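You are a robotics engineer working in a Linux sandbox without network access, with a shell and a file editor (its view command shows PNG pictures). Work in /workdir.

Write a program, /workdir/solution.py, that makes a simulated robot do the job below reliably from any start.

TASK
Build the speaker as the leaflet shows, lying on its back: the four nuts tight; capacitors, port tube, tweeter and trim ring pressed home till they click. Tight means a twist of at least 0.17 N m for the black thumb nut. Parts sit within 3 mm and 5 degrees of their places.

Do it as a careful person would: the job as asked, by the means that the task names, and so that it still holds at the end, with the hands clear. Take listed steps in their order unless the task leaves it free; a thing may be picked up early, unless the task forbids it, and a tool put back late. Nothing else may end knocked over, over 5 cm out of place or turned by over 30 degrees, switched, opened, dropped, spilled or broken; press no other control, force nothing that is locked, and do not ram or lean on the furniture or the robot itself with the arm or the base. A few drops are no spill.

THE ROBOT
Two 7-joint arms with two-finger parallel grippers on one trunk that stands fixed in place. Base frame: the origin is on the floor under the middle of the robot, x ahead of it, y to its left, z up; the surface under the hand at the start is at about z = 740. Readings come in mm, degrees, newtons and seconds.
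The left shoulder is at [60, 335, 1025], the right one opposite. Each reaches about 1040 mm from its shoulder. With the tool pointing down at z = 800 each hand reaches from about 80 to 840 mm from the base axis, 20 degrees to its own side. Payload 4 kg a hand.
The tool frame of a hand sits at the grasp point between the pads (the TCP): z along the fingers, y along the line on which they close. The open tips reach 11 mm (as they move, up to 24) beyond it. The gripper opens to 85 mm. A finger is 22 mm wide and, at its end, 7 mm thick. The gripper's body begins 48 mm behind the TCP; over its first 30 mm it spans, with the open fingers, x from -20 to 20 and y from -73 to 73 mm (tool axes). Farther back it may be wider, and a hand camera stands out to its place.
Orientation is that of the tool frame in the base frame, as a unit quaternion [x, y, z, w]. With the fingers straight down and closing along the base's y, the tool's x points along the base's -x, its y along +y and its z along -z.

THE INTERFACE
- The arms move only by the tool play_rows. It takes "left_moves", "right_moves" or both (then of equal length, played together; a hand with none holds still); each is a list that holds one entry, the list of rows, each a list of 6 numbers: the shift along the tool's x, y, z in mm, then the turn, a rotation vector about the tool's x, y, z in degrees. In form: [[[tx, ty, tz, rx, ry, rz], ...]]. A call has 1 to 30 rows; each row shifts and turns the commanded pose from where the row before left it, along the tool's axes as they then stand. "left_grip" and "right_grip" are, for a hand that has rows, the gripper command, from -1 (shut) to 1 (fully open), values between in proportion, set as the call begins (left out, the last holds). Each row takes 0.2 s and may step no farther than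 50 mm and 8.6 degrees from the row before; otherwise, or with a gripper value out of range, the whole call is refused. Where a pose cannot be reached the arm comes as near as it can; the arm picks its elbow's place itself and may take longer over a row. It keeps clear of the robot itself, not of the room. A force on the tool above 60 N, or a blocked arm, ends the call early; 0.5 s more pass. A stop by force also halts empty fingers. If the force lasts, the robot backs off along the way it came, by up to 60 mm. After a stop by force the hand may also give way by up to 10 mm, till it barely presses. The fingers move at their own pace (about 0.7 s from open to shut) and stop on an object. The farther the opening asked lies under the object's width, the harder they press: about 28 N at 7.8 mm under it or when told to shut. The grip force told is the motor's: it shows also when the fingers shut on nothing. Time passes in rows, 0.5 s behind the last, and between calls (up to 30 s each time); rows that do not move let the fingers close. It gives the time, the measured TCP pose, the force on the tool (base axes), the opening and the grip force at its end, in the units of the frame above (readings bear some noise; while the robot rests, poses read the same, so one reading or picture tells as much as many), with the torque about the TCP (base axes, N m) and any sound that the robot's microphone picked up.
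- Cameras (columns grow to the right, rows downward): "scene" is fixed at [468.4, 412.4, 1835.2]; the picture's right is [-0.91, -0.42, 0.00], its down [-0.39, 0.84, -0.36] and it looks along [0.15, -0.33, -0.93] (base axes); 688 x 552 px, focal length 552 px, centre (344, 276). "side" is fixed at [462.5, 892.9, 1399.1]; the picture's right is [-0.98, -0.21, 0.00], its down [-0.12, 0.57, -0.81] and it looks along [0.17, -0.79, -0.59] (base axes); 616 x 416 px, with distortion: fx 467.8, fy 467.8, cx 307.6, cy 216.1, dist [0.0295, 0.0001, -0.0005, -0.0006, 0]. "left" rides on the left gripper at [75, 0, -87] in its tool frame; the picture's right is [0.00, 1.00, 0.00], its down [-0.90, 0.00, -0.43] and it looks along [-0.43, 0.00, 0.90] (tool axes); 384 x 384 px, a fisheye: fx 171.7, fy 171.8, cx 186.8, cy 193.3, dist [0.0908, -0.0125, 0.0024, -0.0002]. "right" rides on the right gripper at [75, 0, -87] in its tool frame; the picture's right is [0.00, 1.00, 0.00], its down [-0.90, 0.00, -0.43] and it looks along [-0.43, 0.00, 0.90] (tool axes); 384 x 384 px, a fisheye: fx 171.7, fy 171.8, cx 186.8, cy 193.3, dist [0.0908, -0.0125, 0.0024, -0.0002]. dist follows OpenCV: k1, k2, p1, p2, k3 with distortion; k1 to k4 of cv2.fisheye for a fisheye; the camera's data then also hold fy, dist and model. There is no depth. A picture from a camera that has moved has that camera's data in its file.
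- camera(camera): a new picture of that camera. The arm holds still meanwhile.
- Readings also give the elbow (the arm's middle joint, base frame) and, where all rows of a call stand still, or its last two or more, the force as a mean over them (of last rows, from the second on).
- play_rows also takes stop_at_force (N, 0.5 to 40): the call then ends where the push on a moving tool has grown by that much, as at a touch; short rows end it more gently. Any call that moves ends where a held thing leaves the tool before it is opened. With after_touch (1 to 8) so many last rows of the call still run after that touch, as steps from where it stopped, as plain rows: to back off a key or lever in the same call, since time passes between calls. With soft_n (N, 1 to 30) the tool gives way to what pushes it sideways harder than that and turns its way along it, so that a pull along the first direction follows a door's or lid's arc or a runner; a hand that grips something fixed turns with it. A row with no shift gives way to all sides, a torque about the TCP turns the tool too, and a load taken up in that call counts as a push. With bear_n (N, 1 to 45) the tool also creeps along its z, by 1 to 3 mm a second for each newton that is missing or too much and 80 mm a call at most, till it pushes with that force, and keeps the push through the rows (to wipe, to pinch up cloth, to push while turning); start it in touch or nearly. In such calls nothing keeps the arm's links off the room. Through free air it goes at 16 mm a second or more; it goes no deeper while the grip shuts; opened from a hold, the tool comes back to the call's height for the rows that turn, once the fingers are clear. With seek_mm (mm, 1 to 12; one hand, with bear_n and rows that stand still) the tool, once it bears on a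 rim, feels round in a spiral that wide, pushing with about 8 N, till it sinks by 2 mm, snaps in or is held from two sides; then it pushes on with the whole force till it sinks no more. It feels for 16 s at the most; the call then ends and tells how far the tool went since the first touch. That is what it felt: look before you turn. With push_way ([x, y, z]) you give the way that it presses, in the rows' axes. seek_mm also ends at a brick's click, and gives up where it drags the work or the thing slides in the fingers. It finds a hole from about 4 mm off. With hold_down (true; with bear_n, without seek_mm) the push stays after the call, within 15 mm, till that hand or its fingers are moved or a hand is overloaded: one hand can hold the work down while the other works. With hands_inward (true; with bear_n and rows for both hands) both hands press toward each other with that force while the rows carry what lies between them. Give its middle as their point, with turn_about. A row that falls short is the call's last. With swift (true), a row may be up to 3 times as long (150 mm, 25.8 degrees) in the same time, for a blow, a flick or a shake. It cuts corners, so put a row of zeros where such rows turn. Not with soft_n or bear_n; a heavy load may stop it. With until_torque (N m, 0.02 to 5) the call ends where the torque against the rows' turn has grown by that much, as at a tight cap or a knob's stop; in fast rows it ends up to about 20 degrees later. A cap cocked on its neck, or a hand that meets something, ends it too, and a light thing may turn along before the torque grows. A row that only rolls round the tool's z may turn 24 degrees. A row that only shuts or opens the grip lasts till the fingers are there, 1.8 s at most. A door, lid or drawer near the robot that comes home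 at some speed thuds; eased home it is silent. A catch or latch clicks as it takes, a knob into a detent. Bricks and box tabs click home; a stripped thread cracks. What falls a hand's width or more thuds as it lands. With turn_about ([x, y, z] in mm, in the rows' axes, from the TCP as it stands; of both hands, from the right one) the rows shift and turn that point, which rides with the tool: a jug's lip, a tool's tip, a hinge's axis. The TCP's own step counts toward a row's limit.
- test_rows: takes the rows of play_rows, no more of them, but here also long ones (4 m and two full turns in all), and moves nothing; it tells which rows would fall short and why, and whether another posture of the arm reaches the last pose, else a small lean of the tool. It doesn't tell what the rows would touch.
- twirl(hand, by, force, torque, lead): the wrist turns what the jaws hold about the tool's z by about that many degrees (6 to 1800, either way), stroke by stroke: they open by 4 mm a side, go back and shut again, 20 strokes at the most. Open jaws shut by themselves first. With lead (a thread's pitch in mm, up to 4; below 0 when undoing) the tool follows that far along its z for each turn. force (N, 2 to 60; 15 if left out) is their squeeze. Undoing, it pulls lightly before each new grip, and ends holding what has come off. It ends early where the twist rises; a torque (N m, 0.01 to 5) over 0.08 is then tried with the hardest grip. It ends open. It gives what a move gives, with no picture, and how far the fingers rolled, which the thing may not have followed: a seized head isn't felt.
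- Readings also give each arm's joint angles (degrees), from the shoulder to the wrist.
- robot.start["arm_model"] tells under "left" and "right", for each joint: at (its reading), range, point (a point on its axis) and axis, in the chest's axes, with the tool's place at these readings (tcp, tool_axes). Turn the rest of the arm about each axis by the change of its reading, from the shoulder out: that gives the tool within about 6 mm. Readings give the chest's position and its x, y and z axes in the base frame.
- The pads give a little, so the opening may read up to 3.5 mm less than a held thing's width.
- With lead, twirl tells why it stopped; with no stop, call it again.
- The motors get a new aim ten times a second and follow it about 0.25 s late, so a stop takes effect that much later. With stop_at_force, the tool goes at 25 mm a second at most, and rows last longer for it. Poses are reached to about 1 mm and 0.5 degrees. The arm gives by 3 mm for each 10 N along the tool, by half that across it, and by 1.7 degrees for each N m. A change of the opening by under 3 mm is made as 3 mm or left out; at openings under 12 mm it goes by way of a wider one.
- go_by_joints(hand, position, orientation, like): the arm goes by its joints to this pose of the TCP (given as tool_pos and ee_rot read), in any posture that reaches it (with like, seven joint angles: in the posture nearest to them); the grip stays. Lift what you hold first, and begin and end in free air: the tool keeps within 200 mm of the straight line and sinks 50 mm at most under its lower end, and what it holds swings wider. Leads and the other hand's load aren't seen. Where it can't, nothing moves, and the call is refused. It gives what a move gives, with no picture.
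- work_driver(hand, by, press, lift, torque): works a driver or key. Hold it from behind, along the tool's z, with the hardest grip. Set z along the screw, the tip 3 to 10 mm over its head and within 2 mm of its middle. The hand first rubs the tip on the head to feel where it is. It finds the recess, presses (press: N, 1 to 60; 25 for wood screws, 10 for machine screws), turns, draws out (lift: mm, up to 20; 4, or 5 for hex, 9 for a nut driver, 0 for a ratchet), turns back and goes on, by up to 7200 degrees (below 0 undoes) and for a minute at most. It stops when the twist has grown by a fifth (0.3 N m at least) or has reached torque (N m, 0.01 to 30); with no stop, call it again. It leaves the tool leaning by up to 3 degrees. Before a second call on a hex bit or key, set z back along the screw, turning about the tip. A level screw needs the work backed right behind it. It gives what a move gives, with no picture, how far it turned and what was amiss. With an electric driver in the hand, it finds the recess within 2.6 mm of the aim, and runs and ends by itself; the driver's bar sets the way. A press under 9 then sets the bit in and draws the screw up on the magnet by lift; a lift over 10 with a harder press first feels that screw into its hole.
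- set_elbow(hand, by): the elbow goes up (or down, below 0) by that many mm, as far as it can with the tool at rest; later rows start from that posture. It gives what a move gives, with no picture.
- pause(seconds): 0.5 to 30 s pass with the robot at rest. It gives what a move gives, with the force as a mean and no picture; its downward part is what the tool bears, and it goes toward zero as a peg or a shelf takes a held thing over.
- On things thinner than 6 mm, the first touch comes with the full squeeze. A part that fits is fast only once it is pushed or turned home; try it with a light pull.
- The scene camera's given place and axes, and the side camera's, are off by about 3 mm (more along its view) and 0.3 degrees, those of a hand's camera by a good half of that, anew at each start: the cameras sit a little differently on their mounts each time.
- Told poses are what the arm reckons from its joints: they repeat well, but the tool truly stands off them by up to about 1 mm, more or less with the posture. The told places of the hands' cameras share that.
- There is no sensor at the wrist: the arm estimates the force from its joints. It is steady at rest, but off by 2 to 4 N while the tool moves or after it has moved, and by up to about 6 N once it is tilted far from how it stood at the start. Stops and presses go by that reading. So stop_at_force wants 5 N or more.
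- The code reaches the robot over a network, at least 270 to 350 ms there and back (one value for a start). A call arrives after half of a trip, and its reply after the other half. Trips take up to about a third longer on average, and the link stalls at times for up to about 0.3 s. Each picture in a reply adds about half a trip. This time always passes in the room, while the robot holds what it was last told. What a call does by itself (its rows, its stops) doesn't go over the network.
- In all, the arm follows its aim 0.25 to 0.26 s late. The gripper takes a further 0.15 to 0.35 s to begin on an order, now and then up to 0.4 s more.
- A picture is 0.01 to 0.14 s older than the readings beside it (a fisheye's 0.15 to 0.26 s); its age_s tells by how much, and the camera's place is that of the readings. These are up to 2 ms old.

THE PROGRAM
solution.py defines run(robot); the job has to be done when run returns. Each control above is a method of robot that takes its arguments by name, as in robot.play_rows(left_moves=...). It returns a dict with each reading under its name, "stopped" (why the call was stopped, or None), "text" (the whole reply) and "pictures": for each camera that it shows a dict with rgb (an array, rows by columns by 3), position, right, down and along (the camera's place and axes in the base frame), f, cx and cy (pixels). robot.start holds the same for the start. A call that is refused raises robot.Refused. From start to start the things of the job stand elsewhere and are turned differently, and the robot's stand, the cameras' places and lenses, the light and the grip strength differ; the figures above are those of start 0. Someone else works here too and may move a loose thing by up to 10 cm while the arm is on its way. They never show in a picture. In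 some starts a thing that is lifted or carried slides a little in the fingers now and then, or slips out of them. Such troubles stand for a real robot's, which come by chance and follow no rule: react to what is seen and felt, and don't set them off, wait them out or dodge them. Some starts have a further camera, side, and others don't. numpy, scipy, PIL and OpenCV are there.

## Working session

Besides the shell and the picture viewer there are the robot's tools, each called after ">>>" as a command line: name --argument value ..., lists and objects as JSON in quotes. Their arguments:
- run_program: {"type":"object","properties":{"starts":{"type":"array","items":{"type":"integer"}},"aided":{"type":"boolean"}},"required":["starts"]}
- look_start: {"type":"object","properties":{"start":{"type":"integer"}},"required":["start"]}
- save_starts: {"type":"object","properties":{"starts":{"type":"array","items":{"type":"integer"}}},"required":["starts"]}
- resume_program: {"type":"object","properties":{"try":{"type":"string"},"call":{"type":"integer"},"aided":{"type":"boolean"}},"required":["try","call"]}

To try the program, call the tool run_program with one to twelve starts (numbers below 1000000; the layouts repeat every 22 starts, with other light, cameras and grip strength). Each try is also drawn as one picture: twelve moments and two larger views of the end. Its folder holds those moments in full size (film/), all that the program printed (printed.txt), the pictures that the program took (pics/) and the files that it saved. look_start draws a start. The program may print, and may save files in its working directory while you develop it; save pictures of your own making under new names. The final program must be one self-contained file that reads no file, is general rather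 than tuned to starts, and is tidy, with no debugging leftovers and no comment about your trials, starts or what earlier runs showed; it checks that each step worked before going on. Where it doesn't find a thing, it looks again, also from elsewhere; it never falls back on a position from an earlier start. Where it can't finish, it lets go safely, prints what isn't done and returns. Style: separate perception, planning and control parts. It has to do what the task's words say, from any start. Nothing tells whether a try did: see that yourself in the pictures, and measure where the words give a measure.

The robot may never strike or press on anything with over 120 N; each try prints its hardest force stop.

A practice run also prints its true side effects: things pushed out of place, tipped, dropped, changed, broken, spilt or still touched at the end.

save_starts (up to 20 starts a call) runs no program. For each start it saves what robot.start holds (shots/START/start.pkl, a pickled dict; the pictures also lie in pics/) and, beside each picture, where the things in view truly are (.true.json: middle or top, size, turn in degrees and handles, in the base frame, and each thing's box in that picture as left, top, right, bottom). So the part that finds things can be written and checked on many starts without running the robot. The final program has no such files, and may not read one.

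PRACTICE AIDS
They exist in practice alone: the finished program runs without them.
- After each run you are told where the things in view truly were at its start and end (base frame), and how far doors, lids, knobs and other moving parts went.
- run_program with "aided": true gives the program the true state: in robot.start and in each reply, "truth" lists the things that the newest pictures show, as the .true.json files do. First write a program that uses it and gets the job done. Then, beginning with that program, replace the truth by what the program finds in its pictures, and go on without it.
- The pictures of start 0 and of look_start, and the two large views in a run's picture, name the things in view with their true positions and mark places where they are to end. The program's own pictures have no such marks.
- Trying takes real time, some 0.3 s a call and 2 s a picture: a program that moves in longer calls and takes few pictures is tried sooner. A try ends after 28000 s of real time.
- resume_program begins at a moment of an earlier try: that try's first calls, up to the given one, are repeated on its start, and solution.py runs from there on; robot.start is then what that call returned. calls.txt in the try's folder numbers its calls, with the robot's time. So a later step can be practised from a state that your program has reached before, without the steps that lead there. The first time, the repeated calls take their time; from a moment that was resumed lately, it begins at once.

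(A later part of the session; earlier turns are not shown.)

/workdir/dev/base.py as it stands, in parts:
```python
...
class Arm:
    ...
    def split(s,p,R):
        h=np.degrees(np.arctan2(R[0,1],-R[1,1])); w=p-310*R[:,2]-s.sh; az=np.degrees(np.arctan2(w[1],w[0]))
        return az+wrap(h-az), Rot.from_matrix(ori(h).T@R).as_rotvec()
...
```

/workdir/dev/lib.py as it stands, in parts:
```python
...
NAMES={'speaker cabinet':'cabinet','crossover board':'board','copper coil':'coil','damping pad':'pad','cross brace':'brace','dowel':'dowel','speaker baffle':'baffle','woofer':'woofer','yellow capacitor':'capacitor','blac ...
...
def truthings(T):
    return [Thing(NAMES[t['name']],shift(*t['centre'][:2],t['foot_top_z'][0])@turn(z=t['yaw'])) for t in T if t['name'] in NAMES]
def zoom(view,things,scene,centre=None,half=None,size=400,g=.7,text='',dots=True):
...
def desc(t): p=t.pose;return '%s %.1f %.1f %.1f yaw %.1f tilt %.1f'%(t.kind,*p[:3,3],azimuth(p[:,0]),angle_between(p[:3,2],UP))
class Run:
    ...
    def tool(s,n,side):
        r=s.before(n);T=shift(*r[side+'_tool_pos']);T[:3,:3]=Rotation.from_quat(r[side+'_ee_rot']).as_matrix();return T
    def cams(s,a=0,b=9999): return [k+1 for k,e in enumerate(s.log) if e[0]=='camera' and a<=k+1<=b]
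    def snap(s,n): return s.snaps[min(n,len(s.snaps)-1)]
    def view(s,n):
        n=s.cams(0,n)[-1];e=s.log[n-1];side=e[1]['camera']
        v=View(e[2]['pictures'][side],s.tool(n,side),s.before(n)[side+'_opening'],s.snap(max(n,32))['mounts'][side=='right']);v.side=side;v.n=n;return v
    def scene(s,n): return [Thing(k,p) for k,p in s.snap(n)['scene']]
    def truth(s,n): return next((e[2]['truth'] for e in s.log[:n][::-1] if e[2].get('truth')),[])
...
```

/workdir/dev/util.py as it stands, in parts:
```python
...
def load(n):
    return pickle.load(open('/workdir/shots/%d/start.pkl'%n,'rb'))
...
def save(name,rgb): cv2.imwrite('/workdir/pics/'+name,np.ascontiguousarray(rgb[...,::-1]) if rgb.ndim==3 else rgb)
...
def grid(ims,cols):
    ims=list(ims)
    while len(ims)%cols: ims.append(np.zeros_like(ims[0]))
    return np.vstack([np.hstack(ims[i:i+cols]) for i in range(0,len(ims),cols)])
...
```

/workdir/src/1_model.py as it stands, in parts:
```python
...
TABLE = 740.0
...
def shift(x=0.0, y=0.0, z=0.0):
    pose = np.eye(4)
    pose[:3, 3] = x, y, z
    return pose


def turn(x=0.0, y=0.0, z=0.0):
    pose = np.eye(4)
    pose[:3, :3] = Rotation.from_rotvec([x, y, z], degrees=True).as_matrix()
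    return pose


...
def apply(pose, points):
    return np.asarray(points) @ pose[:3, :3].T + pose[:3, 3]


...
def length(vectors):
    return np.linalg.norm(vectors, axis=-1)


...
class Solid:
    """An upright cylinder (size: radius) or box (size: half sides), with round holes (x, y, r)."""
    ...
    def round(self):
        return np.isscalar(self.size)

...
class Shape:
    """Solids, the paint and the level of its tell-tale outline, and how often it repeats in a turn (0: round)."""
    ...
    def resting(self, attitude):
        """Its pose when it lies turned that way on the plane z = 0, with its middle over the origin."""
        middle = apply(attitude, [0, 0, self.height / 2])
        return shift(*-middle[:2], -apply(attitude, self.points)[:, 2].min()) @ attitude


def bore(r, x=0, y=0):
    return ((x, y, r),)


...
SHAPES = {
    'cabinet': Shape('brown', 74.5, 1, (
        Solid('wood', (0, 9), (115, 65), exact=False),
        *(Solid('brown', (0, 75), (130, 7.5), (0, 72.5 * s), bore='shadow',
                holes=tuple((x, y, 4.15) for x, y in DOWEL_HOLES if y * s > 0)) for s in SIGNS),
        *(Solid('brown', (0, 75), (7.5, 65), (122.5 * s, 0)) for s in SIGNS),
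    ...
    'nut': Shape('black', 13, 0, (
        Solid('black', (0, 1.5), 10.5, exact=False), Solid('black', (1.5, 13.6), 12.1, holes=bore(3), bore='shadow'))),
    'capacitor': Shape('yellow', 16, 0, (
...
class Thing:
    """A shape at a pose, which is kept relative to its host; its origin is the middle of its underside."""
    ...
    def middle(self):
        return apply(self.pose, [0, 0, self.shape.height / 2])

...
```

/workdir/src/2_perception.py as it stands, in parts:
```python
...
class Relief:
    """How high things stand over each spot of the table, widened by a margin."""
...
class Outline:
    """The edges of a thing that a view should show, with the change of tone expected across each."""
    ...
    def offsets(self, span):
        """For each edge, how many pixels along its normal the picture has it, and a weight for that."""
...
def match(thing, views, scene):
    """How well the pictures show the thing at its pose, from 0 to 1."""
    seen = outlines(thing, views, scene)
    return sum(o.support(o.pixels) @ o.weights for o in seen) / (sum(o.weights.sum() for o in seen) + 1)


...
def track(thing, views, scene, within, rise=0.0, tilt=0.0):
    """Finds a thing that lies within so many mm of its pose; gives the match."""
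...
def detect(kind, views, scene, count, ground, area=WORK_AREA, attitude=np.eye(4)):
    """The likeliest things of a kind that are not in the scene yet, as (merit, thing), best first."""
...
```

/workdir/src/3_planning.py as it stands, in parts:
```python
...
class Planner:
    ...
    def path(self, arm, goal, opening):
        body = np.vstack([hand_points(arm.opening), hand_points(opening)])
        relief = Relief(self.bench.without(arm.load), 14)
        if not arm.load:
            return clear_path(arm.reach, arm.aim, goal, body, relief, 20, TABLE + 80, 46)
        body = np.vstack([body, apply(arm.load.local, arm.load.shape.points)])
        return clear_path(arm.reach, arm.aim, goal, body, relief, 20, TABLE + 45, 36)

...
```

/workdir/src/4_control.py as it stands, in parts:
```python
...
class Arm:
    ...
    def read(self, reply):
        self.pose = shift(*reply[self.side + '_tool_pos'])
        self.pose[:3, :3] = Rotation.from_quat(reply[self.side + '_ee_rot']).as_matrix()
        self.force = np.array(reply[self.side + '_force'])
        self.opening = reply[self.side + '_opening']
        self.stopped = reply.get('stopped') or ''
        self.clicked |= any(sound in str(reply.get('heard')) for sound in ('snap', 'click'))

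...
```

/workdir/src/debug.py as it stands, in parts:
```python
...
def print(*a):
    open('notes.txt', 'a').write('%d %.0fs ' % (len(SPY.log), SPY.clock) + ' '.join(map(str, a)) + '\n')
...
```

```bash
cd /workdir/dev; export OMP_NUM_THREADS=1; cat > a.py <<'E'
from lib import *
import os
for d in sorted(glob.glob('/workdir/runs/0*')):
    if not os.path.exists(d+'/log.pkl'): continue
    try: L=pickle.load(open(d+'/log.pkl','rb'))
    except Exception as e: print(d,e); continue
    log=L['log'] if isinstance(L,dict) else L
    n=0;ev=[]
    try:
      for k,e in enumerate(log):
        name,kw,r=e[:3]
        for s in ('left','right'):
            if kw.get(s+'_grip')==-1 and r[s+'_opening']>4 and len(kw[s+'_moves'][0])<=2: n+=1;last=(r[s+'_tool_pos'],r[s+'_opening'])
        if 'left the tool' in str(r.get('stopped')):
            s='left' if 'left_moves' in kw else 'right'
            ev.append((k+1,r['stopped'][:18],'from',log[k-1][2].get(s+'_tool_pos'),log[k-1][2].get(s+'_opening'),'to',r[s+'_tool_pos'],r[s+'_opening'],r.get('heard')))
    except Exception as e: print(d,'fmt',e); continue
    print(os.path.basename(d),n,*ev,sep='\n    ' if ev else ' ')
E
python3 a.py
```

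```text
005_start0 0
/workdir/runs/006_start0 fmt 'str' object has no attribute 'get'
/workdir/runs/007_start0 fmt 'str' object has no attribute 'get'
/workdir/runs/008_start0 fmt 'str' object has no attribute 'get'
/workdir/runs/009_start0 fmt 'str' object has no attribute 'get'
/workdir/runs/010_start0 fmt 'str' object has no attribute 'get'
/workdir/runs/011_start1 fmt 'str' object has no attribute 'get'
/workdir/runs/011_start14 fmt 'str' object has no attribute 'get'
/workdir/runs/011_start2 fmt 'str' object has no attribute 'get'
/workdir/runs/011_start3 fmt 'str' object has no attribute 'get'
/workdir/runs/011_start4 fmt 'str' object has no attribute 'get'
/workdir/runs/011_start5 fmt 'str' object has no attribute 'get'
/workdir/runs/011_start6 fmt 'str' object has no attribute 'get'
/workdir/runs/011_start9 fmt 'str' object has no attribute 'get'
012_start0 11
012_start1
    22
    (313, 'stopped in row 3 (', 'from', [646.4, -15.4, 860.3], 33.2, 'to', [646.9, -14.7, 884.7], 31.6, None)
    (331, 'stopped in row 3 (', 'from', [640.9, -69.4, 860.9], 24.8, 'to', [640.1, -68.7, 887.2], 23.1, None)
    (363, 'stopped in row 4 (', 'from', [658.8, 76.4, 846.1], 86.4, 'to', [658.7, 79.3, 870.7], 84.8, None)
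012_start14 16
012_start2 14
012_start4 15
012_start9 14
013_start10 12
013_start16 12
013_start18 13
013_start3
    13
    (188, 'stopped in row 5 (', 'from', [638.6, 346.8, 778.2], 36.8, 'to', [638.3, 344.9, 865.1], 18.9, None)
013_start7 12
013_start8 12
014_start11 19
014_start12
    22
    (299, 'stopped in row 3 (', 'from', [639.9, 0.8, 860.5], 33.1, 'to', [640.2, 0.5, 884.6], 32.4, None)
    (315, 'stopped in row 3 (', 'from', [642.4, -52.7, 860.6], 24.8, 'to', [642.6, -52.7, 883.6], 24.1, None)
014_start13 1
014_start15
    22
    (290, 'stopped in row 2 (', 'from', [633.4, 15.9, 860.7], 32.1, 'to', [633.1, 15.3, 882.2], 30.8, None)
014_start31
    22
    (310, 'stopped in row 3 (', 'from', [632.4, 7.8, 860.1], 33.6, 'to', [632.3, 7.4, 883.3], 32.0, None)
014_start36
    10
    (160, 'stopped in row 4 (', 'from', [527.2, -231.8, 781.2], 7.7, 'to', [554.4, -195.7, 822.6], 0.0, None)
014_start5 19
014_start6 18
```

```bash
cd /workdir/dev; export OMP_NUM_THREADS=1; cat > a.py <<'E'
from lib import *
import os
for d in sorted(glob.glob('/workdir/runs/00[6-9]*')+glob.glob('/workdir/runs/01[01]*')):
    L=pickle.load(open(d+'/log.pkl','rb'))
    log=L['log'] if isinstance(L,dict) else L
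    if '006' in d: print(type(L), [type(x) for x in log[0]], [str(x)[:100] for x in log[0]])
    import re
    n=0;ev=[]
    for k,e in enumerate(log):
        s=' '.join(x for x in e if isinstance(x,str))
        if 'left the tool' in s: ev.append((k+1, s[s.find('stopped'):][:60]))
    print(os.path.basename(d),len(log),ev)
E
python3 a.py; grep -h -i -E "left the tool|slip|drop" ../runs/011*/notes.txt ../runs/011*/printed.txt ../runs/010*/printed.txt 2>/dev/null| cut -c1-200 | head -20
```

```text
<class 'list'> [<class 'str'>, <class 'str'>, <class 'dict'>, <class 'numpy.ndarray'>, <class 'numpy.ndarray'>, <class 'float'>] ['right', 'pre', "{'position': array([670.2, -71.6, 890.7]), 'right': array([ 0.98,  0.18, -0.  ]), 'down': array([ 0.", '[ 684.2 -145.6  802.9]', '[[-0.18  0.98  0.  ]\n [ 0.98  0.18  0.  ]\n [ 0.    0.   -1.  ]]', '30.0']
006_start0 58 []
007_start0 33 []
008_start0 33 []
009_start0 27 []
010_start0 20 []
011_start1 22 []
011_start14 22 []
011_start2 22 []
011_start3 22 []
011_start4 22 []
011_start5 22 []
011_start6 22 []
011_start9 24 []
   >> {'stopped': 'stopped in row 5 (right hand): the held thing left the tool; the commanded pose is now the measured one'}
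```

```bash
cd /workdir/dev; export OMP_NUM_THREADS=1; cat > a.py <<'E'
from lib import *
ims=[]
for name,n,c in [('014_start5',91,(571,-132,744)),('014_start6',45,(556,-334,758)),('014_start11',107,(686,-355,748)),('014_start6',107,(610,-309,752)),('014_start11',153,(530,413,747)),('014_start5',168,(558,351,752)),('014_start5',153,(523,395,747)),('014_start11',214,(596,-412,746))]:
    r=Run(name)
    for k in r.cams(0,n)[-3:]:
        ims.append(zoom(r.view(k),[],[],np.array(c,float),28 if n!=214 else 70,250,.8,'%s %d'%(name[4:],k)))
save('a.png',grid(ims,6))
E
python3 a.py
```

```text
(no output)
```

View /workdir/pics/a.png

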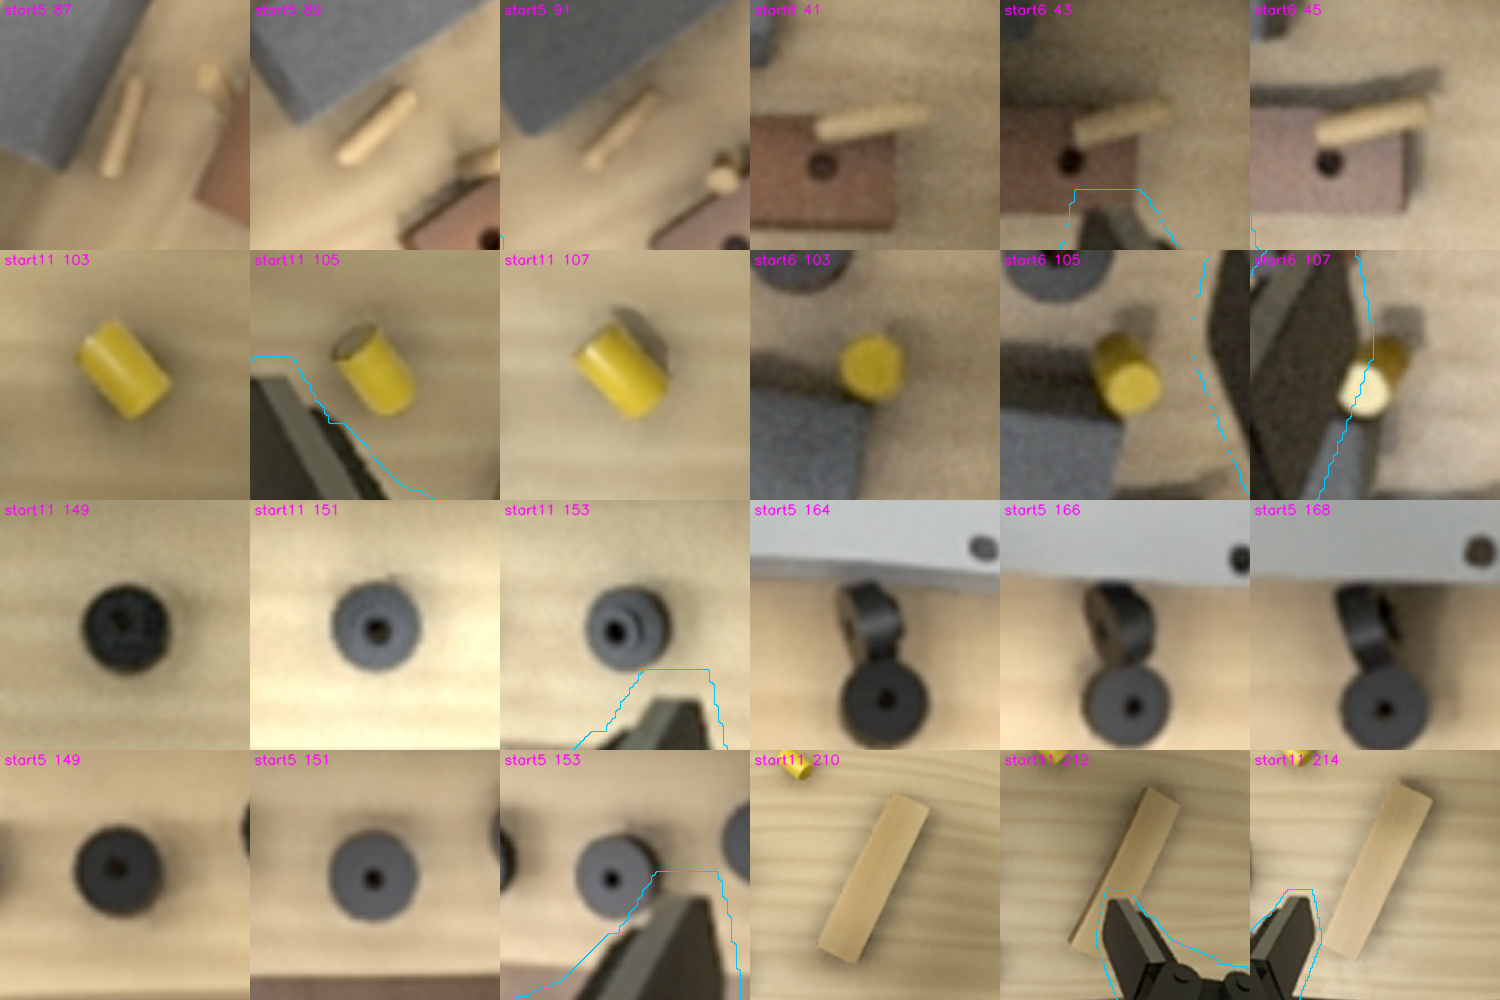

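```bash
cd /workdir/dev; export OMP_NUM_THREADS=1; cat > a.py <<'E'
from lib import *
ims=[]
for name,ns in [('014_start5',(260,275,306,322)),('014_start6',(251,266,297,313)),('014_start11',(260,275,306,323))]:
    r=Run(name)
    for n in ns:
        k=r.cams(0,n)[-3]
        v=r.view(k)
        ims.append(zoom(v,[],[],np.r_[v.eye[:2]+(50,0),740],130,375,.8,'%s %d'%(name[4:],k)))
save('a.png',grid(ims,4))
E
python3 a.py
```

```text
(no output)
```

View /workdir/pics/a.png

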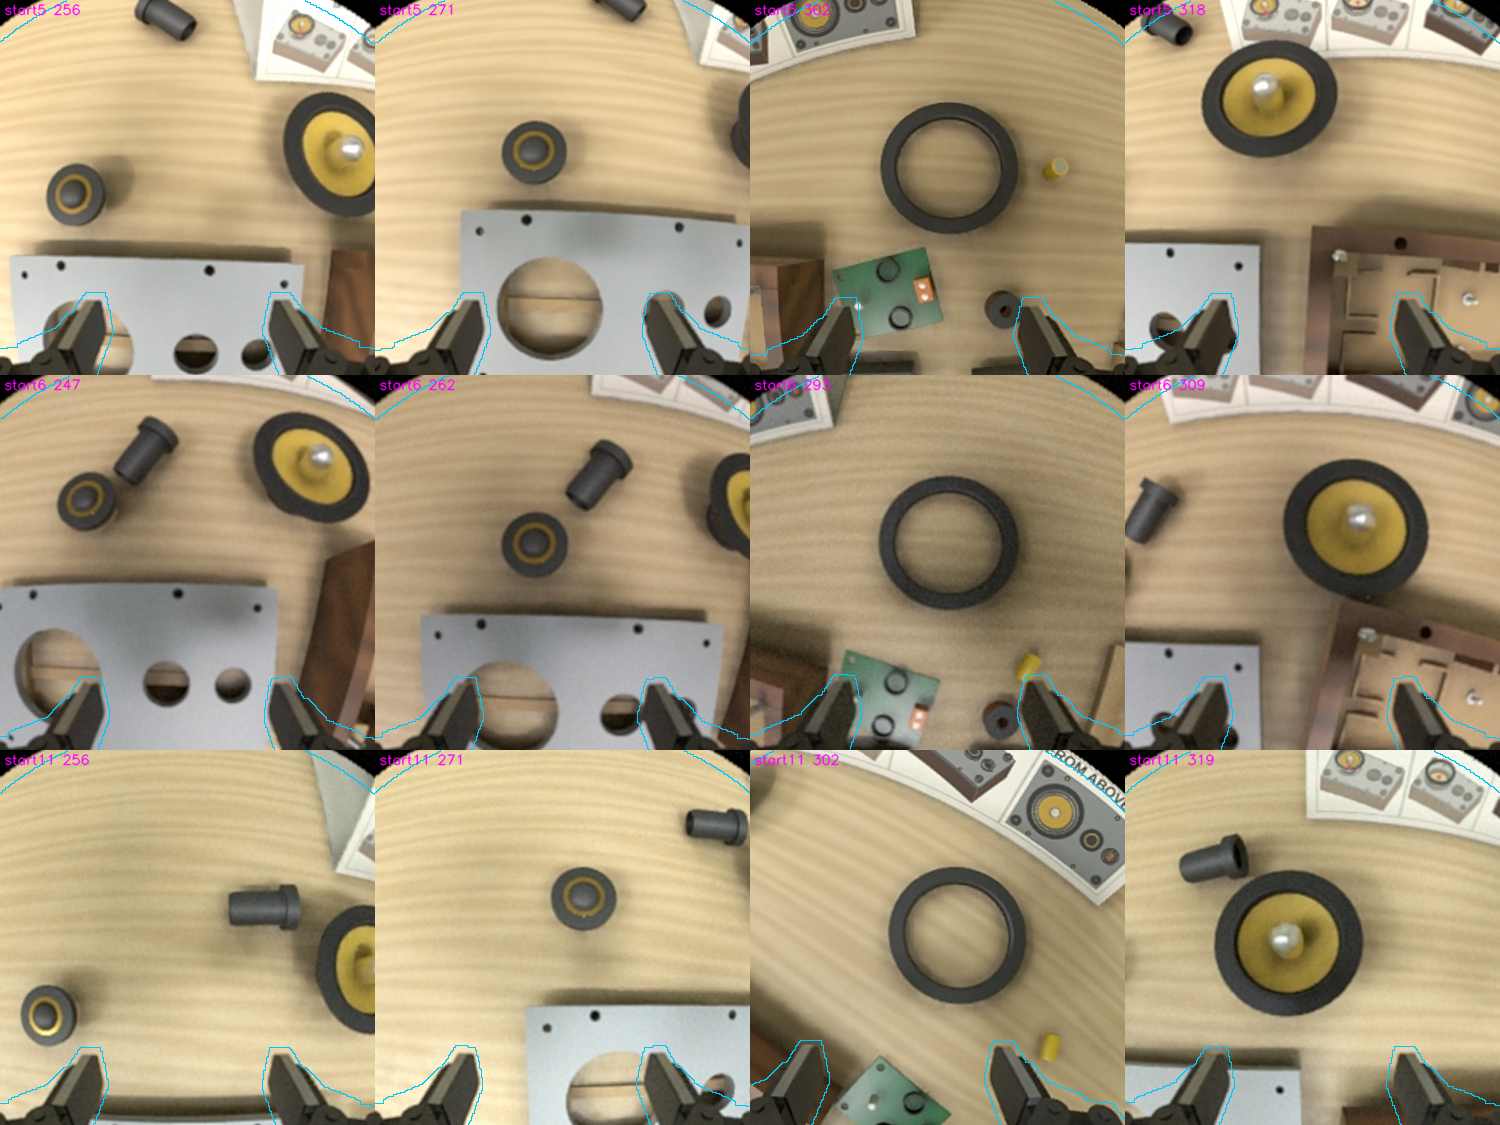

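```bash
cd /workdir/dev; export OMP_NUM_THREADS=1; cat > a.py <<'E'
from lib import *
r=Run('014_start5')
V=[r.view(k) for k in r.cams(164,198)]
ims=[]
c=np.array((558,351,752.))
for v in V:
    print(v.n, (v.eye-c).round())
    ims.append(zoom(v,[],[],c,24*172/length(v.eye-c),300,.5,'%d'%v.n))
r=Run('014_start12')
for k in r.cams(200,345):
    v=r.view(k); sn=r.snap(k); l=[x for x in sn['loads'] if x is not None]
    if l and len(ims)<20:
        t=r.scene(k)[l[0]]
        ims.append(zoom(v,[t],r.scene(k),None,None,300,.5,'%d'%v.n,False))
save('a.png',grid(ims,5))
E
python3 a.py
```

```text
164 [-100.   31.  210.]
166 [  5.  92. 210.]
168 [  4. -29. 210.]
170 [ 21. 111. 149.]
179 [-99.  84. 210.]
181 [  5. 145. 210.]
183 [  6.  25. 210.]
185 [  26. -120.  150.]
194 [ -82. -143.  211.]
196 [ 21. -83. 210.]
198 [  22. -203.  211.]
```

View /workdir/pics/a.png

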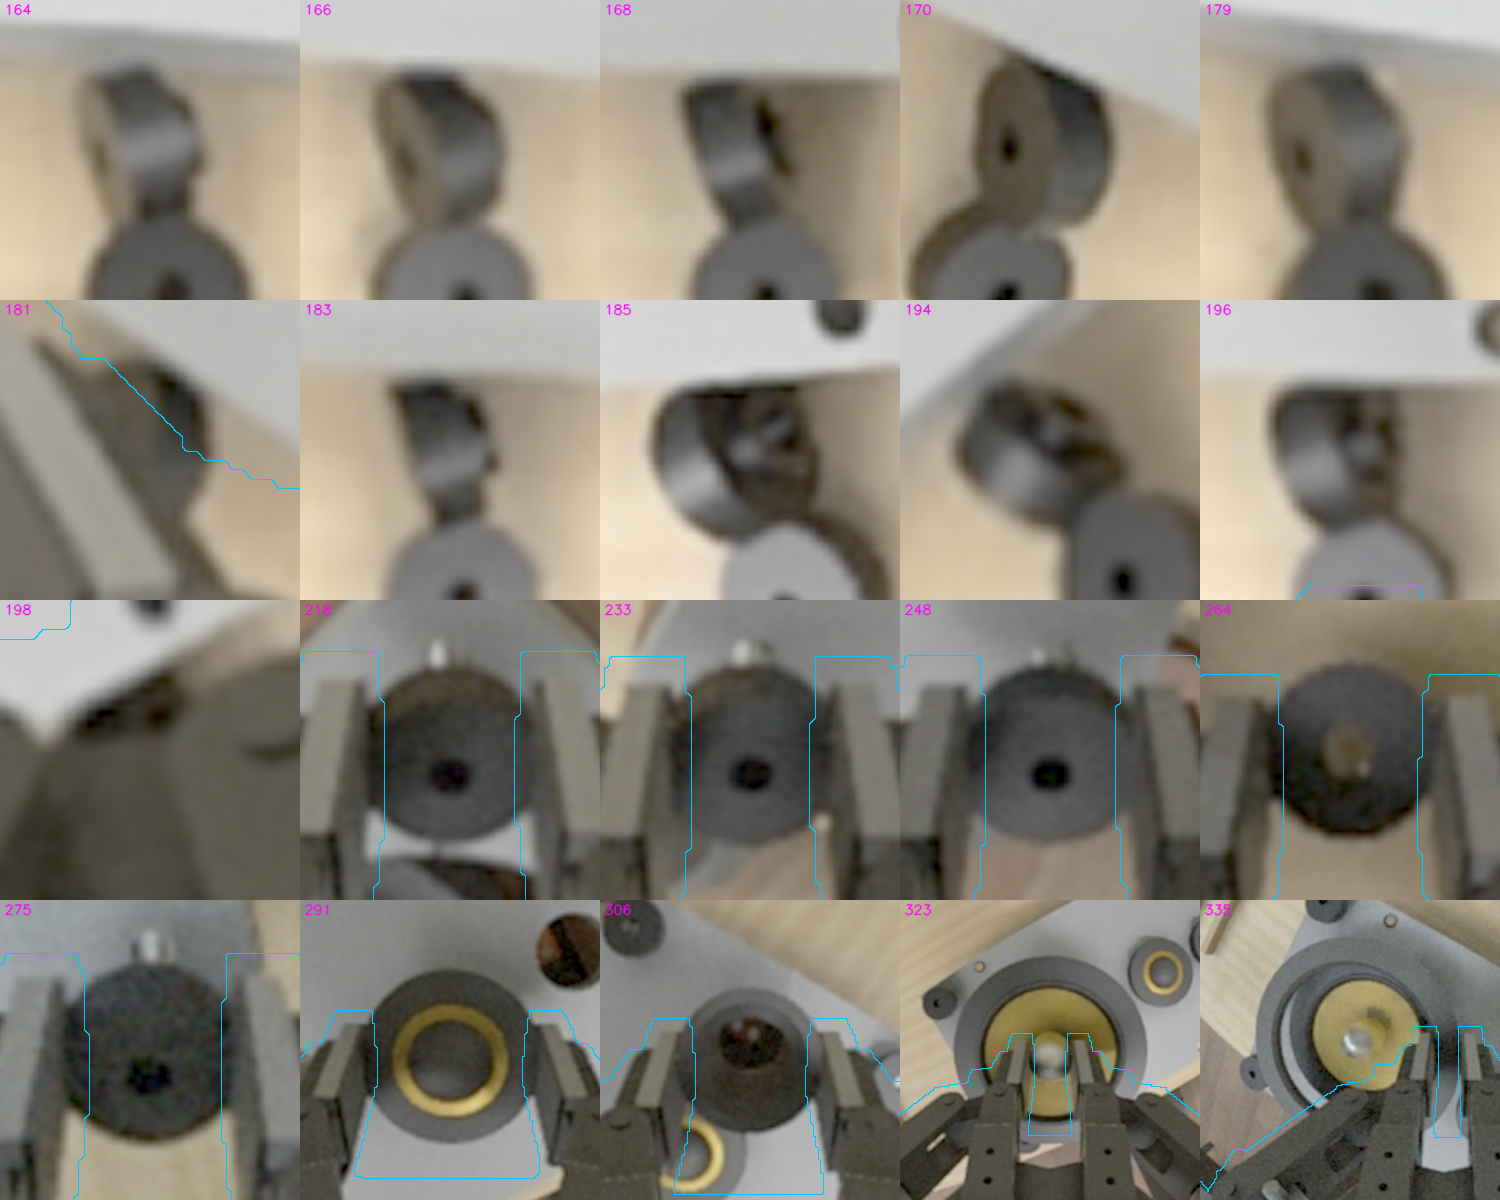

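```bash
cd /workdir/dev; export OMP_NUM_THREADS=1; cat > a.py <<'E'
from lib import *
import lib
cases=[]
for name in ('014_start12','014_start15','014_start31','014_start5','014_start11'):
    r=Run(name)
    for l in open('../runs/%s/notes.txt'%name):
        if 'sight nut' in l:
            n=int(l.split()[0]); v=r.view(n); sc=r.scene(n); tip=apply(v.tool,[0,0,60])
            i=min((i for i,t in enumerate(sc) if t.kind=='nut'),key=lambda i:length(sc[i].middle-tip))
            cases.append((v,sc,i))
r=Run('014_start5'); V=[r.view(k) for k in r.cams(164,196)]
r2=Run('014_start11'); V2=[r2.view(k) for k in r2.cams(149,168)]
def nut(zb,zt=13.6,rh=7,R=12.1,z0=0): return Shape('black',13,0,(Solid('black',(z0,zb),rh,holes=bore(3),bore='shadow'),Solid('black',(zb,zt),R,holes=bore(3),bore='shadow')))
for kw in [dict(zb=z) for z in (1.5,3,4,4.5,5,6)]+[dict(zb=4.5,rh=x) for x in (5,6,8)]+[dict(zb=4.5,zt=14),dict(zb=4.5,R=11.9)]:
    SHAPES['nut']=nut(**kw); ms=[];res=[]
    for v,sc,i in cases:
        t=Thing('nut',sc[i].pose); s=sc[:i]+sc[i+1:]
        ms.append(track(t,[v],s,2)); o=Outline(t,v,s); off,w=o.offsets(1.5); res.append(np.sqrt((w*off**2).sum()/w.sum()))
    sc=[t for t in r.scene(164) if t.kind!='nut']+[t for t in truthings(r.truth(164)) if t.kind=='nut' and length(t.middle[:2]-(558,351))>5]
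    best=[]
    for a in range(0,360,10):
        t=Thing('nut',shift(558,351,740)@turn(z=a)@SHAPES['nut'].resting(turn(y=90))); best.append((round(match(t,V[:4],sc),2),a))
    a=max(best)[1]; out=[]
    for b in (a,a+180):
        t=Thing('nut',shift(558,351,740)@turn(z=b)@SHAPES['nut'].resting(turn(y=90))); out.append((b%360,round(track(t,V,sc,5),3),t.middle.round(1)))
    inv_=[round(track(Thing('nut',shift(530,413,740)@SHAPES['nut'].resting(turn(y=y))),V2,[],4),3) for y in (0,180)]
    print(kw,np.mean(ms).round(3),np.mean(res).round(3),out,inv_)
E
python3 a.py
```

```text
{'zb': 1.5} 0.768 0.505 [(100, np.float64(0.498), array([558.5, 351.6, 752.1])), (280, np.float64(0.48), array([558. , 353.1, 752.1]))] [np.float64(0.732), np.float64(0.753)]
{'zb': 3} 0.783 0.489 [(100, np.float64(0.524), array([558.6, 351.7, 752.1])), (280, np.float64(0.487), array([557.7, 354.4, 752.1]))] [np.float64(0.749), np.float64(0.758)]
{'zb': 4} 0.792 0.504 [(100, np.float64(0.53), array([558.6, 351.6, 752.1])), (280, np.float64(0.474), array([557.4, 355. , 752.1]))] [np.float64(0.748), np.float64(0.768)]
{'zb': 4.5} 0.797 0.516 [(100, np.float64(0.527), array([558.5, 351.5, 752.1])), (280, np.float64(0.476), array([557.4, 355. , 752.1]))] [np.float64(0.748), np.float64(0.77)]
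{'zb': 5} 0.8 0.538 [(100, np.float64(0.535), array([558.5, 351.5, 752.1])), (280, np.float64(0.485), array([557.4, 355. , 752.1]))] [np.float64(0.759), np.float64(0.77)]
{'zb': 6} 0.8 0.596 [(100, np.float64(0.54), array([558.5, 351.5, 752.1])), (280, np.float64(0.487), array([557.8, 354.7, 752.1]))] [np.float64(0.735), np.float64(0.768)]
{'zb': 4.5, 'rh': 5} 0.797 0.516 [(100, np.float64(0.534), array([558.6, 351.3, 752.1])), (280, np.float64(0.474), array([557.2, 355.3, 752.1]))] [np.float64(0.748), np.float64(0.77)]
{'zb': 4.5, 'rh': 6} 0.797 0.516 [(100, np.float64(0.535), array([558.6, 351.4, 752.1])), (280, np.float64(0.476), array([557.4, 355.1, 752.1]))] [np.float64(0.748), np.float64(0.77)]
{'zb': 4.5, 'rh': 8} 0.797 0.516 [(100, np.float64(0.525), array([558.5, 351.6, 752.1])), (280, np.float64(0.474), array([557.4, 355. , 752.1]))] [np.float64(0.748), np.float64(0.773)]
{'zb': 4.5, 'zt': 14} 0.797 0.47 [(100, np.float64(0.523), array([558.6, 351.5, 752.1])), (280, np.float64(0.462), array([557.2, 355.3, 752.1]))] [np.float64(0.772), np.float64(0.77)]
{'zb': 4.5, 'R': 11.9} 0.796 0.678 [(100, np.float64(0.534), array([558.7, 351.6, 751.9])), (280, np.float64(0.489), array([557.7, 354.7, 751.9]))] [np.float64(0.732), np.float64(0.777)]
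```

```bash
cd /workdir/dev; export OMP_NUM_THREADS=1; cat > a.py <<'E'
from lib import *
cases=[]
for name in ('014_start12','014_start15','014_start31','014_start5','014_start11','014_start6'):
    r=Run(name)
    for l in open('../runs/%s/notes.txt'%name):
        if 'sight nut' in l:
            n=int(l.split()[0]); v=r.view(n); sc=r.scene(n); tip=apply(v.tool,[0,0,60])
            i=min((i for i,t in enumerate(sc) if t.kind=='nut'),key=lambda i:length(sc[i].middle-tip))
            tr=min((t for t in truthings(r.truth(n)) if t.kind=='nut'),key=lambda t:length(t.middle-sc[i].middle))
            if length(tr.middle-sc[i].middle)<3: cases.append((v,sc,i,tr.middle))
def nut(zb,zt=13.6,rh=7,R=12.1,z0=0): return Shape('black',13,0,(Solid('black',(z0,zb),rh,holes=bore(3),bore='shadow'),Solid('black',(zb,zt),R,holes=bore(3),bore='shadow')))
old=SHAPES['nut']
for kw in [None]+[dict(zb=zb,zt=zt,R=R) for zb in (4,4.5,5) for zt in (13.6,14) for R in (12.1,12.3)]:
    SHAPES['nut']=nut(**kw) if kw else old; ms=[];res=[];err=[]
    for v,sc,i,tr in cases:
        t=Thing('nut',sc[i].pose); s=sc[:i]+sc[i+1:]
        ms.append(track(t,[v],s,2)); o=Outline(t,v,s); off,w=o.offsets(1.5); res.append(np.sqrt((w*off**2).sum()/w.sum())); err.append((t.middle-tr)[:2]@v.tool[:2,0])
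    print(kw,len(ms),np.mean(ms).round(3),np.mean(res).round(3),np.mean(err).round(2),np.std(err).round(2))
E
python3 a.py; grep -A12 "STEP 1[2-5]" ../runs/014_start31/notes.txt | cut -c1-110 | head -60
```

```text
None 13 0.805 0.567 -0.4 0.48
{'zb': 4, 'zt': 13.6, 'R': 12.1} 13 0.824 0.501 -0.16 0.5
{'zb': 4, 'zt': 13.6, 'R': 12.3} 13 0.82 0.372 -0.14 0.5
{'zb': 4, 'zt': 14, 'R': 12.1} 13 0.83 0.447 -0.04 0.5
{'zb': 4, 'zt': 14, 'R': 12.3} 13 0.823 0.337 -0.01 0.49
{'zb': 4.5, 'zt': 13.6, 'R': 12.1} 13 0.829 0.513 -0.15 0.51
{'zb': 4.5, 'zt': 13.6, 'R': 12.3} 13 0.825 0.371 -0.11 0.5
{'zb': 4.5, 'zt': 14, 'R': 12.1} 13 0.829 0.469 -0.01 0.5
{'zb': 4.5, 'zt': 14, 'R': 12.3} 13 0.824 0.345 0.03 0.5
{'zb': 5, 'zt': 13.6, 'R': 12.1} 13 0.832 0.538 -0.16 0.52
{'zb': 5, 'zt': 13.6, 'R': 12.3} 13 0.829 0.378 -0.09 0.5
{'zb': 5, 'zt': 14, 'R': 12.1} 13 0.835 0.477 0.0 0.5
{'zb': 5, 'zt': 14, 'R': 12.3} 13 0.831 0.334 0.06 0.5
223 520s STEP 12 nut
223 520s   pull [-28.  -4.]
234 541s   sight nut 0.82 [-0.8 -0.2]
239 551s   load nut 0.74 [-0.2 -0.4  0.4] 30
240 554s   gap 5.0 [0.9 0.4]
242 618s   twirl 850.0  [679.6 165.9 854.8]
243 689s   twirl 890.0  [679.9 165.6 852.3]
244 735s   twirl 310.0 the twist at the wrist rose to [679.6 166.  851.1]
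245 748s   twirl 2.0 the twist at the wrist rose to [679.5 165.8 851.2]
247 749s   seated nut 0.75 [0.4 0.9]
247 749s STEP 13 nut
249 755s   sight nut 0.82 [-1.1  0.1]
254 764s   load nut 0.83 [ 0.2 -0.2 -0.2] 29
255 768s   gap 5.4 [ 0.  -0.4]
257 832s   twirl 860.0  [555.3 151.8 857.1]
258 904s   twirl 890.0  [555.3 152.7 855.7]
259 944s   twirl 310.0 the twist at the wrist rose to [555.1 153.4 854.6]
260 956s   twirl 2.0 the twist at the wrist rose to [555.2 153.4 854.6]
262 957s   seated nut 0.83 [0.7 0.9]
262 957s STEP 14 nut
264 963s   sight nut 0.81 [-1.  -0.1]
269 974s   load nut 0.85 [-0.5 -0.3  0.6] 28
270 977s   gap 6.3 [-0.2 -0.4]
272 1041s   twirl 840.0  [579.1 -70.9 858.2]
273 1112s   twirl 890.0  [579.  -70.3 856.5]
274 1152s   twirl 336.0 the twist at the wrist rose to [579.2 -70.6 856.8]
275 1163s   twirl 1.0 the twist at the wrist rose to [579.3 -70.5 857. ]
277 1165s   seated nut 0.85 [0.5 1.5]
277 1165s STEP 15 nut
280 1177s   sight nut 0.69 [-0.6 -0.8]
285 1187s   load nut 0.68 [ 0.1  0.4 -0.6] 27
286 1190s   gap 5.2 [ 0.7 -0.4]
288 1253s   twirl 820.0  [703.8 -56.3 856.4]
289 1324s   twirl 900.0  [703.2 -56.7 853.6]
290 1364s   twirl 336.0 the twist at the wrist rose to [703.6 -56.2 853.4]
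291 1376s   twirl 2.0 the twist at the wrist rose to [703.6 -56.3 853.4]
293 1378s   seated nut 0.84 [0.4 0.7]
293 1378s STEP 16 tweeter
296 1386s   sight tweeter 0.87 [-0.2 -0.1]
302 1399s   load tweeter 0.82 [-0.5 -0.3  0. ] 82
303 1403s   gap 8.7 [-0.3 -0.1]
```

```bash
cd /workdir; python3 - <<'E'
import re
p='src/1_model.py'; s=open(p).read()
s=s.replace("""        Solid('black', (0, 1.5), 10.5, exact=False), Solid('black', (1.5, 13.6), 12.1, holes=bore(3), bore='shadow'))),""",
"""        Solid('black', (0, 4.5), 7, holes=bore(3), bore='shadow'),
        Solid('black', (4.5, 14), 12.3, holes=bore(3), bore='shadow'))),""")
open(p,'w').write(s)
E
cd dev; export OMP_NUM_THREADS=1; cat > t11.py <<'E'
from lib import *
RESTS={'capacitor':[(0,0),(0,90),(0,180)],'dowel':[(0,0),(0,90)],'coil':[(0,0),(0,90)],'nut':[(0,0),(0,90),(0,180)],'port':[(0,0),(0,83),(0,180)],'tweeter':[(0,0),(0,73)],'woofer':[(0,0),(0,62)],'brace':[(0,0),(90,0),(0,90)],'pad':[(0,0),(0,90),(90,0)]}
for name in sys.argv[1:]:
    r=Run(name); sc=r.scene(31)
    for l in open('../runs/%s/notes.txt'%name):
        if 'DROP' not in l: continue
        n=int(l.split()[0]); kind=l.split()[3]
        i=next(x for k in range(n,0,-1) for x in r.snap(k)['loads'] if x is not None)
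        at=r.scene(n)[i].middle; V=[r.view(k) for k in r.cams(0,n)[-3:]]
        s=sc[:i]+sc[i+1:]; t0=time.time()
        area=[(max(c-200,a[0]),min(c+200,a[1])) for c,a in zip(at,((460,1070),(-690,750)))]
        g=Relief(s,0).under
        F=sorted((f for a in RESTS.get(kind,[(0,0)]) for f in detect(kind,V,s,2,g,area,turn(*a))),key=lambda f:-f[0])
        TR=[t for k in r.cams(0,n)[-3:] for t in r.truth(k) if NAMES.get(t['name'])==kind]
        def tag(t):
            if not TR: return ''
            b=min(TR,key=lambda q:length(t.middle[:2]-q['centre'][:2])); return 'T%s/%d'%(b['tilt'],b['centre'][2]) if length(t.middle[:2]-b['centre'][:2])<8 else 'FALSE'
        print(n,kind,'%.1fs'%(time.time()-t0),' | '.join('%.2f %d,%d,%d t%d %s'%(m,*t.middle,t.tilt,tag(t)) for m,t in F[:4]))
        sc[i].pose=F[0][1].pose
E
python3 t11.py 014_start5 > /tmp/a & python3 t11.py 014_start6 014_start11; wait; cat /tmp/a
```

```text
45 dowel 1.2s 1.09 599,-393,773 t89 FALSE | 1.00 636,-403,773 t89 FALSE | 0.63 666,-331,779 t0 FALSE | 0.60 644,-402,784 t0 FALSE
60 dowel 1.1s 1.05 502,-289,743 t89 T90/744 | 1.04 639,-404,773 t89 FALSE | 0.83 670,-329,755 t0 FALSE | 0.56 666,-332,778 t0 FALSE
75 dowel 1.2s 1.00 552,-211,769 t0 T0/769 | 0.92 500,-285,750 t89 T90/744 | 0.78 737,-89,743 t89 FALSE | 0.49 704,-179,755 t0 FALSE
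91 dowel 1.1s 0.96 500,-287,750 t89 T90/744 | 0.93 554,-332,757 t89 T91/758 | 0.64 559,-335,769 t0 T91/758 | 0.63 508,-291,755 t0 T90/744
107 capacitor 1.4s 0.77 666,-206,767 t89 FALSE | 0.48 667,-209,770 t179 FALSE | 0.44 766,-337,776 t179 T0/752 | 0.43 769,-332,772 t89 T0/752
122 capacitor 1.5s 1.31 695,-278,748 t89 T90/748 | 0.86 693,-278,752 t179 T90/748 | 0.83 611,-308,752 t0 T180/752 | 0.75 695,-276,752 t0 T90/748
137 coil 1.3s 1.40 648,-256,748 t0 T0/748 | 0.61 618,-175,756 t89 FALSE | 0.57 569,-244,756 t89 FALSE | 0.42 594,-241,772 t0 FALSE
153 nut 1.6s 1.40 524,414,747 t0 T180/747 | 1.35 524,414,747 t179 T180/747 | 0.95 530,279,761 t0 FALSE | 0.91 521,414,752 t89 T180/747
173 nut 1.9s 1.11 526,268,747 t0 FALSE | 1.09 527,377,761 t179 T0/747 | 1.07 526,290,747 t0 T40/750 | 0.85 526,293,752 t89 T40/750
189 nut 1.8s 1.30 525,286,747 t0 T0/747 | 1.08 527,376,761 t179 T0/747 | 0.89 531,263,761 t179 FALSE | 0.89 528,375,761 t0 T0/747
205 brace 1.7s 1.13 651,-370,746 t89 T90/746 | 0.65 731,-244,746 t89 FALSE | 0.64 654,-375,754 t0 T90/746 | 0.64 737,-242,754 t0 FALSE
220 pad 2.1s 1.15 591,-260,752 t0 T0/752 | 0.71 585,-259,756 t89 T0/752 | 0.56 583,-169,781 t89 FALSE | 0.48 601,-161,777 t0 T0/752
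235 pad 2.1s 1.14 601,-135,752 t0 T0/752 | 0.87 600,-135,756 t89 T0/752 | 0.52 479,-93,756 t89 FALSE | 0.49 607,-159,777 t89 FALSE
251 port 1.8s 1.29 843,326,757 t83  | 0.62 641,302,781 t179  | 0.53 792,365,806 t179  | 0.40 845,202,803 t83 
266 tweeter 1.4s 1.42 777,376,759 t0  | 0.91 630,394,777 t73  | 0.44 712,263,789 t73  | 0.39 637,395,773 t0 
282 board 1.5s 1.22 665,-147,750 t0 T0/750 | 0.34 652,-187,750 t0 FALSE
297 ring 1.0s 1.58 807,-209,746 t0  | 0.17 803,-104,746 t0 
313 woofer 1.6s 1.37 808,139,773 t0 T0/773 | 0.42 752,255,781 t62 FALSE | 0.40 788,147,781 t62 FALSE | 0.33 958,-14,773 t0 FALSE
45 dowel 1.1s 1.04 531,-278,769 t0 T0/769 | 0.93 558,-394,773 t89 FALSE | 0.89 594,-402,773 t89 FALSE | 0.65 540,-385,755 t0 FALSE
61 dowel 1.0s 1.06 536,-227,769 t0 T0/769 | 1.00 624,-409,773 t89 FALSE | 0.95 592,-402,773 t89 FALSE | 0.83 538,-385,755 t0 FALSE
76 dowel 1.0s 0.98 558,-133,743 t89 T90/744 | 0.82 538,-385,755 t0 FALSE | 0.77 495,-237,743 t89 FALSE | 0.56 590,-306,755 t0 FALSE
91 dowel 1.1s 0.94 536,-166,769 t0 T0/769 | 0.78 495,-232,743 t89 FALSE | 0.78 495,-240,743 t89 FALSE | 0.57 589,-308,755 t0 FALSE
107 capacitor 1.7s 1.48 687,-352,748 t89 T90/748 | 0.96 685,-355,752 t179 T90/748 | 0.75 684,-353,752 t0 T90/748 | 0.62 687,-186,767 t89 FALSE
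122 capacitor 1.5s 1.41 812,-229,748 t89 T90/748 | 1.01 815,-228,752 t179 T90/748 | 0.81 688,-343,763 t89 FALSE | 0.70 813,-227,752 t0 T90/748
137 coil 1.2s 1.49 662,-270,748 t0 T0/748 | 0.61 543,-286,770 t89 FALSE | 0.56 545,-247,770 t89 FALSE | 0.41 476,-242,748 t0 FALSE
153 nut 1.8s 1.41 529,412,747 t179 T180/747 | 1.40 528,412,747 t0 T180/747 | 1.06 527,482,761 t179 T0/747 | 0.89 533,257,761 t0 FALSE
168 nut 1.7s 1.43 555,315,747 t0 FALSE | 1.39 554,315,747 t179 FALSE | 0.92 532,409,761 t179 T180/747 | 0.86 552,314,752 t89 FALSE
183 nut 1.7s 1.38 555,281,747 t0 FALSE | 1.36 554,281,747 t179 FALSE | 0.91 551,279,752 t89 FALSE | 0.89 525,404,756 t0 FALSE
198 nut 1.6s 1.51 533,501,747 t0 T0/747 | 1.34 533,501,747 t179 T0/747 | 0.94 530,413,761 t0 T180/747 | 0.93 555,321,761 t179 FALSE
214 brace 1.6s 1.24 596,-411,746 t89 T90/746 | 0.73 600,-404,754 t0 FALSE | 0.65 735,-276,754 t0 FALSE | 0.63 743,-309,746 t89 FALSE
229 pad 1.9s 0.85 597,-238,752 t0 T23/766 | 0.54 595,-176,777 t0 T0/752 | 0.50 479,-199,756 t89 FALSE | 0.45 600,-263,777 t89 FALSE
244 pad 2.0s 0.94 590,-166,752 t0 T20/764 | 0.71 599,-165,756 t89 T20/764 | 0.52 602,-238,777 t0 T0/752 | 0.52 599,-190,777 t89 FALSE
260 port 1.8s 1.32 918,293,757 t83  | 0.74 920,302,767 t179  | 0.58 834,465,806 t179  | 0.55 917,298,767 t0 
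275 tweeter 1.6s 1.53 821,429,759 t0  | 0.76 644,409,777 t73  | 0.48 913,308,792 t73  | 0.38 654,414,773 t0 
291 board 1.5s 1.28 683,-131,750 t0 T0/750 | 0.41 693,-81,750 t0 FALSE
306 ring 0.9s 1.60 853,-100,746 t0  | 0.27 1009,-145,746 t0 
323 woofer 1.4s 1.42 835,222,773 t0 T0/773 | 0.43 816,222,781 t62 FALSE | 0.32 724,37,781 t62 FALSE | 0.17 990,163,773 t0 FALSE
45 dowel 1.2s 1.04 545,-237,768 t0 T0/769 | 0.88 554,-389,773 t89 FALSE | 0.87 542,-391,773 t89 FALSE | 0.59 551,-382,755 t0 FALSE
61 dowel 1.0s 0.88 576,-386,773 t89 FALSE | 0.86 549,-388,773 t89 FALSE | 0.59 617,-358,778 t0 FALSE | 0.56 567,-387,784 t0 FALSE
76 dowel 1.1s 1.08 546,-151,755 t0 T0/755 | 0.78 496,-241,743 t89 FALSE | 0.74 519,-259,743 t89 FALSE | 0.55 591,-309,755 t0 FALSE
91 dowel 1.0s 0.96 568,-131,743 t89 T90/744 | 0.79 516,-255,743 t89 FALSE | 0.55 527,-261,768 t0 FALSE | 0.53 513,-255,755 t0 FALSE
107 capacitor 1.4s 1.39 664,-380,748 t89 T90/748 | 1.06 666,-383,752 t179 T90/748 | 0.73 664,-383,752 t0 T90/748 | 0.58 688,-202,766 t89 FALSE
122 capacitor 1.5s 1.08 802,-275,752 t0 T0/752 | 1.03 693,-206,767 t89 FALSE | 0.80 805,-277,752 t179 T0/752 | 0.68 695,-207,771 t179 FALSE
137 coil 1.4s 1.27 680,-220,748 t0 T6/750 | 0.60 545,-212,769 t89 FALSE | 0.49 571,-258,756 t89 FALSE | 0.44 475,-218,748 t0 FALSE
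153 nut 1.7s 1.51 534,349,747 t0 FALSE | 1.34 534,349,747 t179 FALSE | 1.10 531,232,761 t179 FALSE | 0.86 532,234,761 t0 FALSE
168 nut 1.9s 1.06 527,446,761 t179 T0/747 | 1.05 531,235,761 t179 FALSE | 0.91 558,351,752 t89 T90/752 | 0.86 531,235,761 t0 FALSE
183 nut 1.8s 1.37 560,439,747 t0 T180/747 | 1.29 561,439,747 t179 T180/747 | 0.94 558,351,752 t89 T90/752 | 0.89 648,272,761 t0 FALSE
198 nut 1.8s 1.44 551,171,747 t0 FALSE | 1.38 551,170,747 t179 FALSE | 0.85 647,275,761 t0 FALSE | 0.83 547,171,752 t89 FALSE
214 brace 1.6s 1.23 570,-371,754 t0 T0/755 | 0.69 733,-315,754 t0 FALSE | 0.66 705,-321,746 t89 FALSE | 0.65 742,-321,746 t89 FALSE
229 pad 1.9s 1.23 602,-240,752 t0 T0/752 | 0.74 596,-240,756 t89 T0/752 | 0.59 601,-159,777 t0 FALSE | 0.46 600,-156,781 t89 FALSE
244 pad 2.1s 1.20 606,-112,752 t0 T0/752 | 0.79 603,-112,756 t89 T0/752 | 0.51 606,-238,777 t0 T0/752 | 0.45 604,-133,777 t89 FALSE
260 port 1.8s 1.25 974,352,757 t83  | 0.69 974,344,767 t179  | 0.67 646,326,781 t179  | 0.48 676,322,793 t0 
275 tweeter 1.6s 1.44 780,435,759 t0  | 0.85 636,419,777 t73  | 0.44 839,229,809 t73  | 0.37 645,418,773 t0 
291 board 1.7s 1.31 689,-123,750 t0 T0/750 | 0.67 676,-116,750 t0 FALSE
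306 ring 1.1s 1.58 804,-180,746 t0  | 0.24 995,-63,746 t0 
322 woofer 1.6s 1.48 844,228,773 t0 T0/773 | 0.53 832,225,781 t62 FALSE | 0.34 931,55,781 t62 FALSE | 0.21 931,220,773 t0 FALSE
```

```bash
cd /workdir/dev; export OMP_NUM_THREADS=1; cat > a.py <<'E'
from lib import *
# fit cap / dowel / port / brace models on lying views
def case(name,n,kind,at,att,more=0):
    r=Run(name); V=[r.view(k) for k in r.cams(0,n)[-3:]]
    m,t=detect(kind,V,[],1,lambda _:TABLE,[(c-70,c+70) for c in at],turn(*att))[0]
    return V,t
ims=[]
for a in [('014_start11',107,'capacitor',(687,-352),(0,90)),('014_start11',122,'capacitor',(812,-229),(0,90)),('014_start5',107,'capacitor',(664,-380),(0,90)),('014_start11',260,'port',(918,293),(0,83)),('014_start6',251,'port',(843,326),(0,83)),('014_start11',76,'dowel',(558,-133),(0,90))]:
    V,t=case(*a); print(desc(t))
    for v in V: ims.append(zoom(v,[t],[],None,None,250,.7))
save('a.png',grid(ims,6))
E
python3 a.py
```

```text
capacitor 696.0 -345.2 748.0 yaw -139.3 tilt 90.0
capacitor 823.7 -226.3 748.0 yaw -163.0 tilt 90.0
capacitor 673.3 -389.0 748.0 yaw 133.8 tilt 90.0
port 917.3 320.3 754.2 yaw -87.4 tilt 83.0
port 821.1 342.5 754.2 yaw -36.6 tilt 83.0
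dowel 559.0 -148.5 743.9 yaw 92.0 tilt 90.0
```

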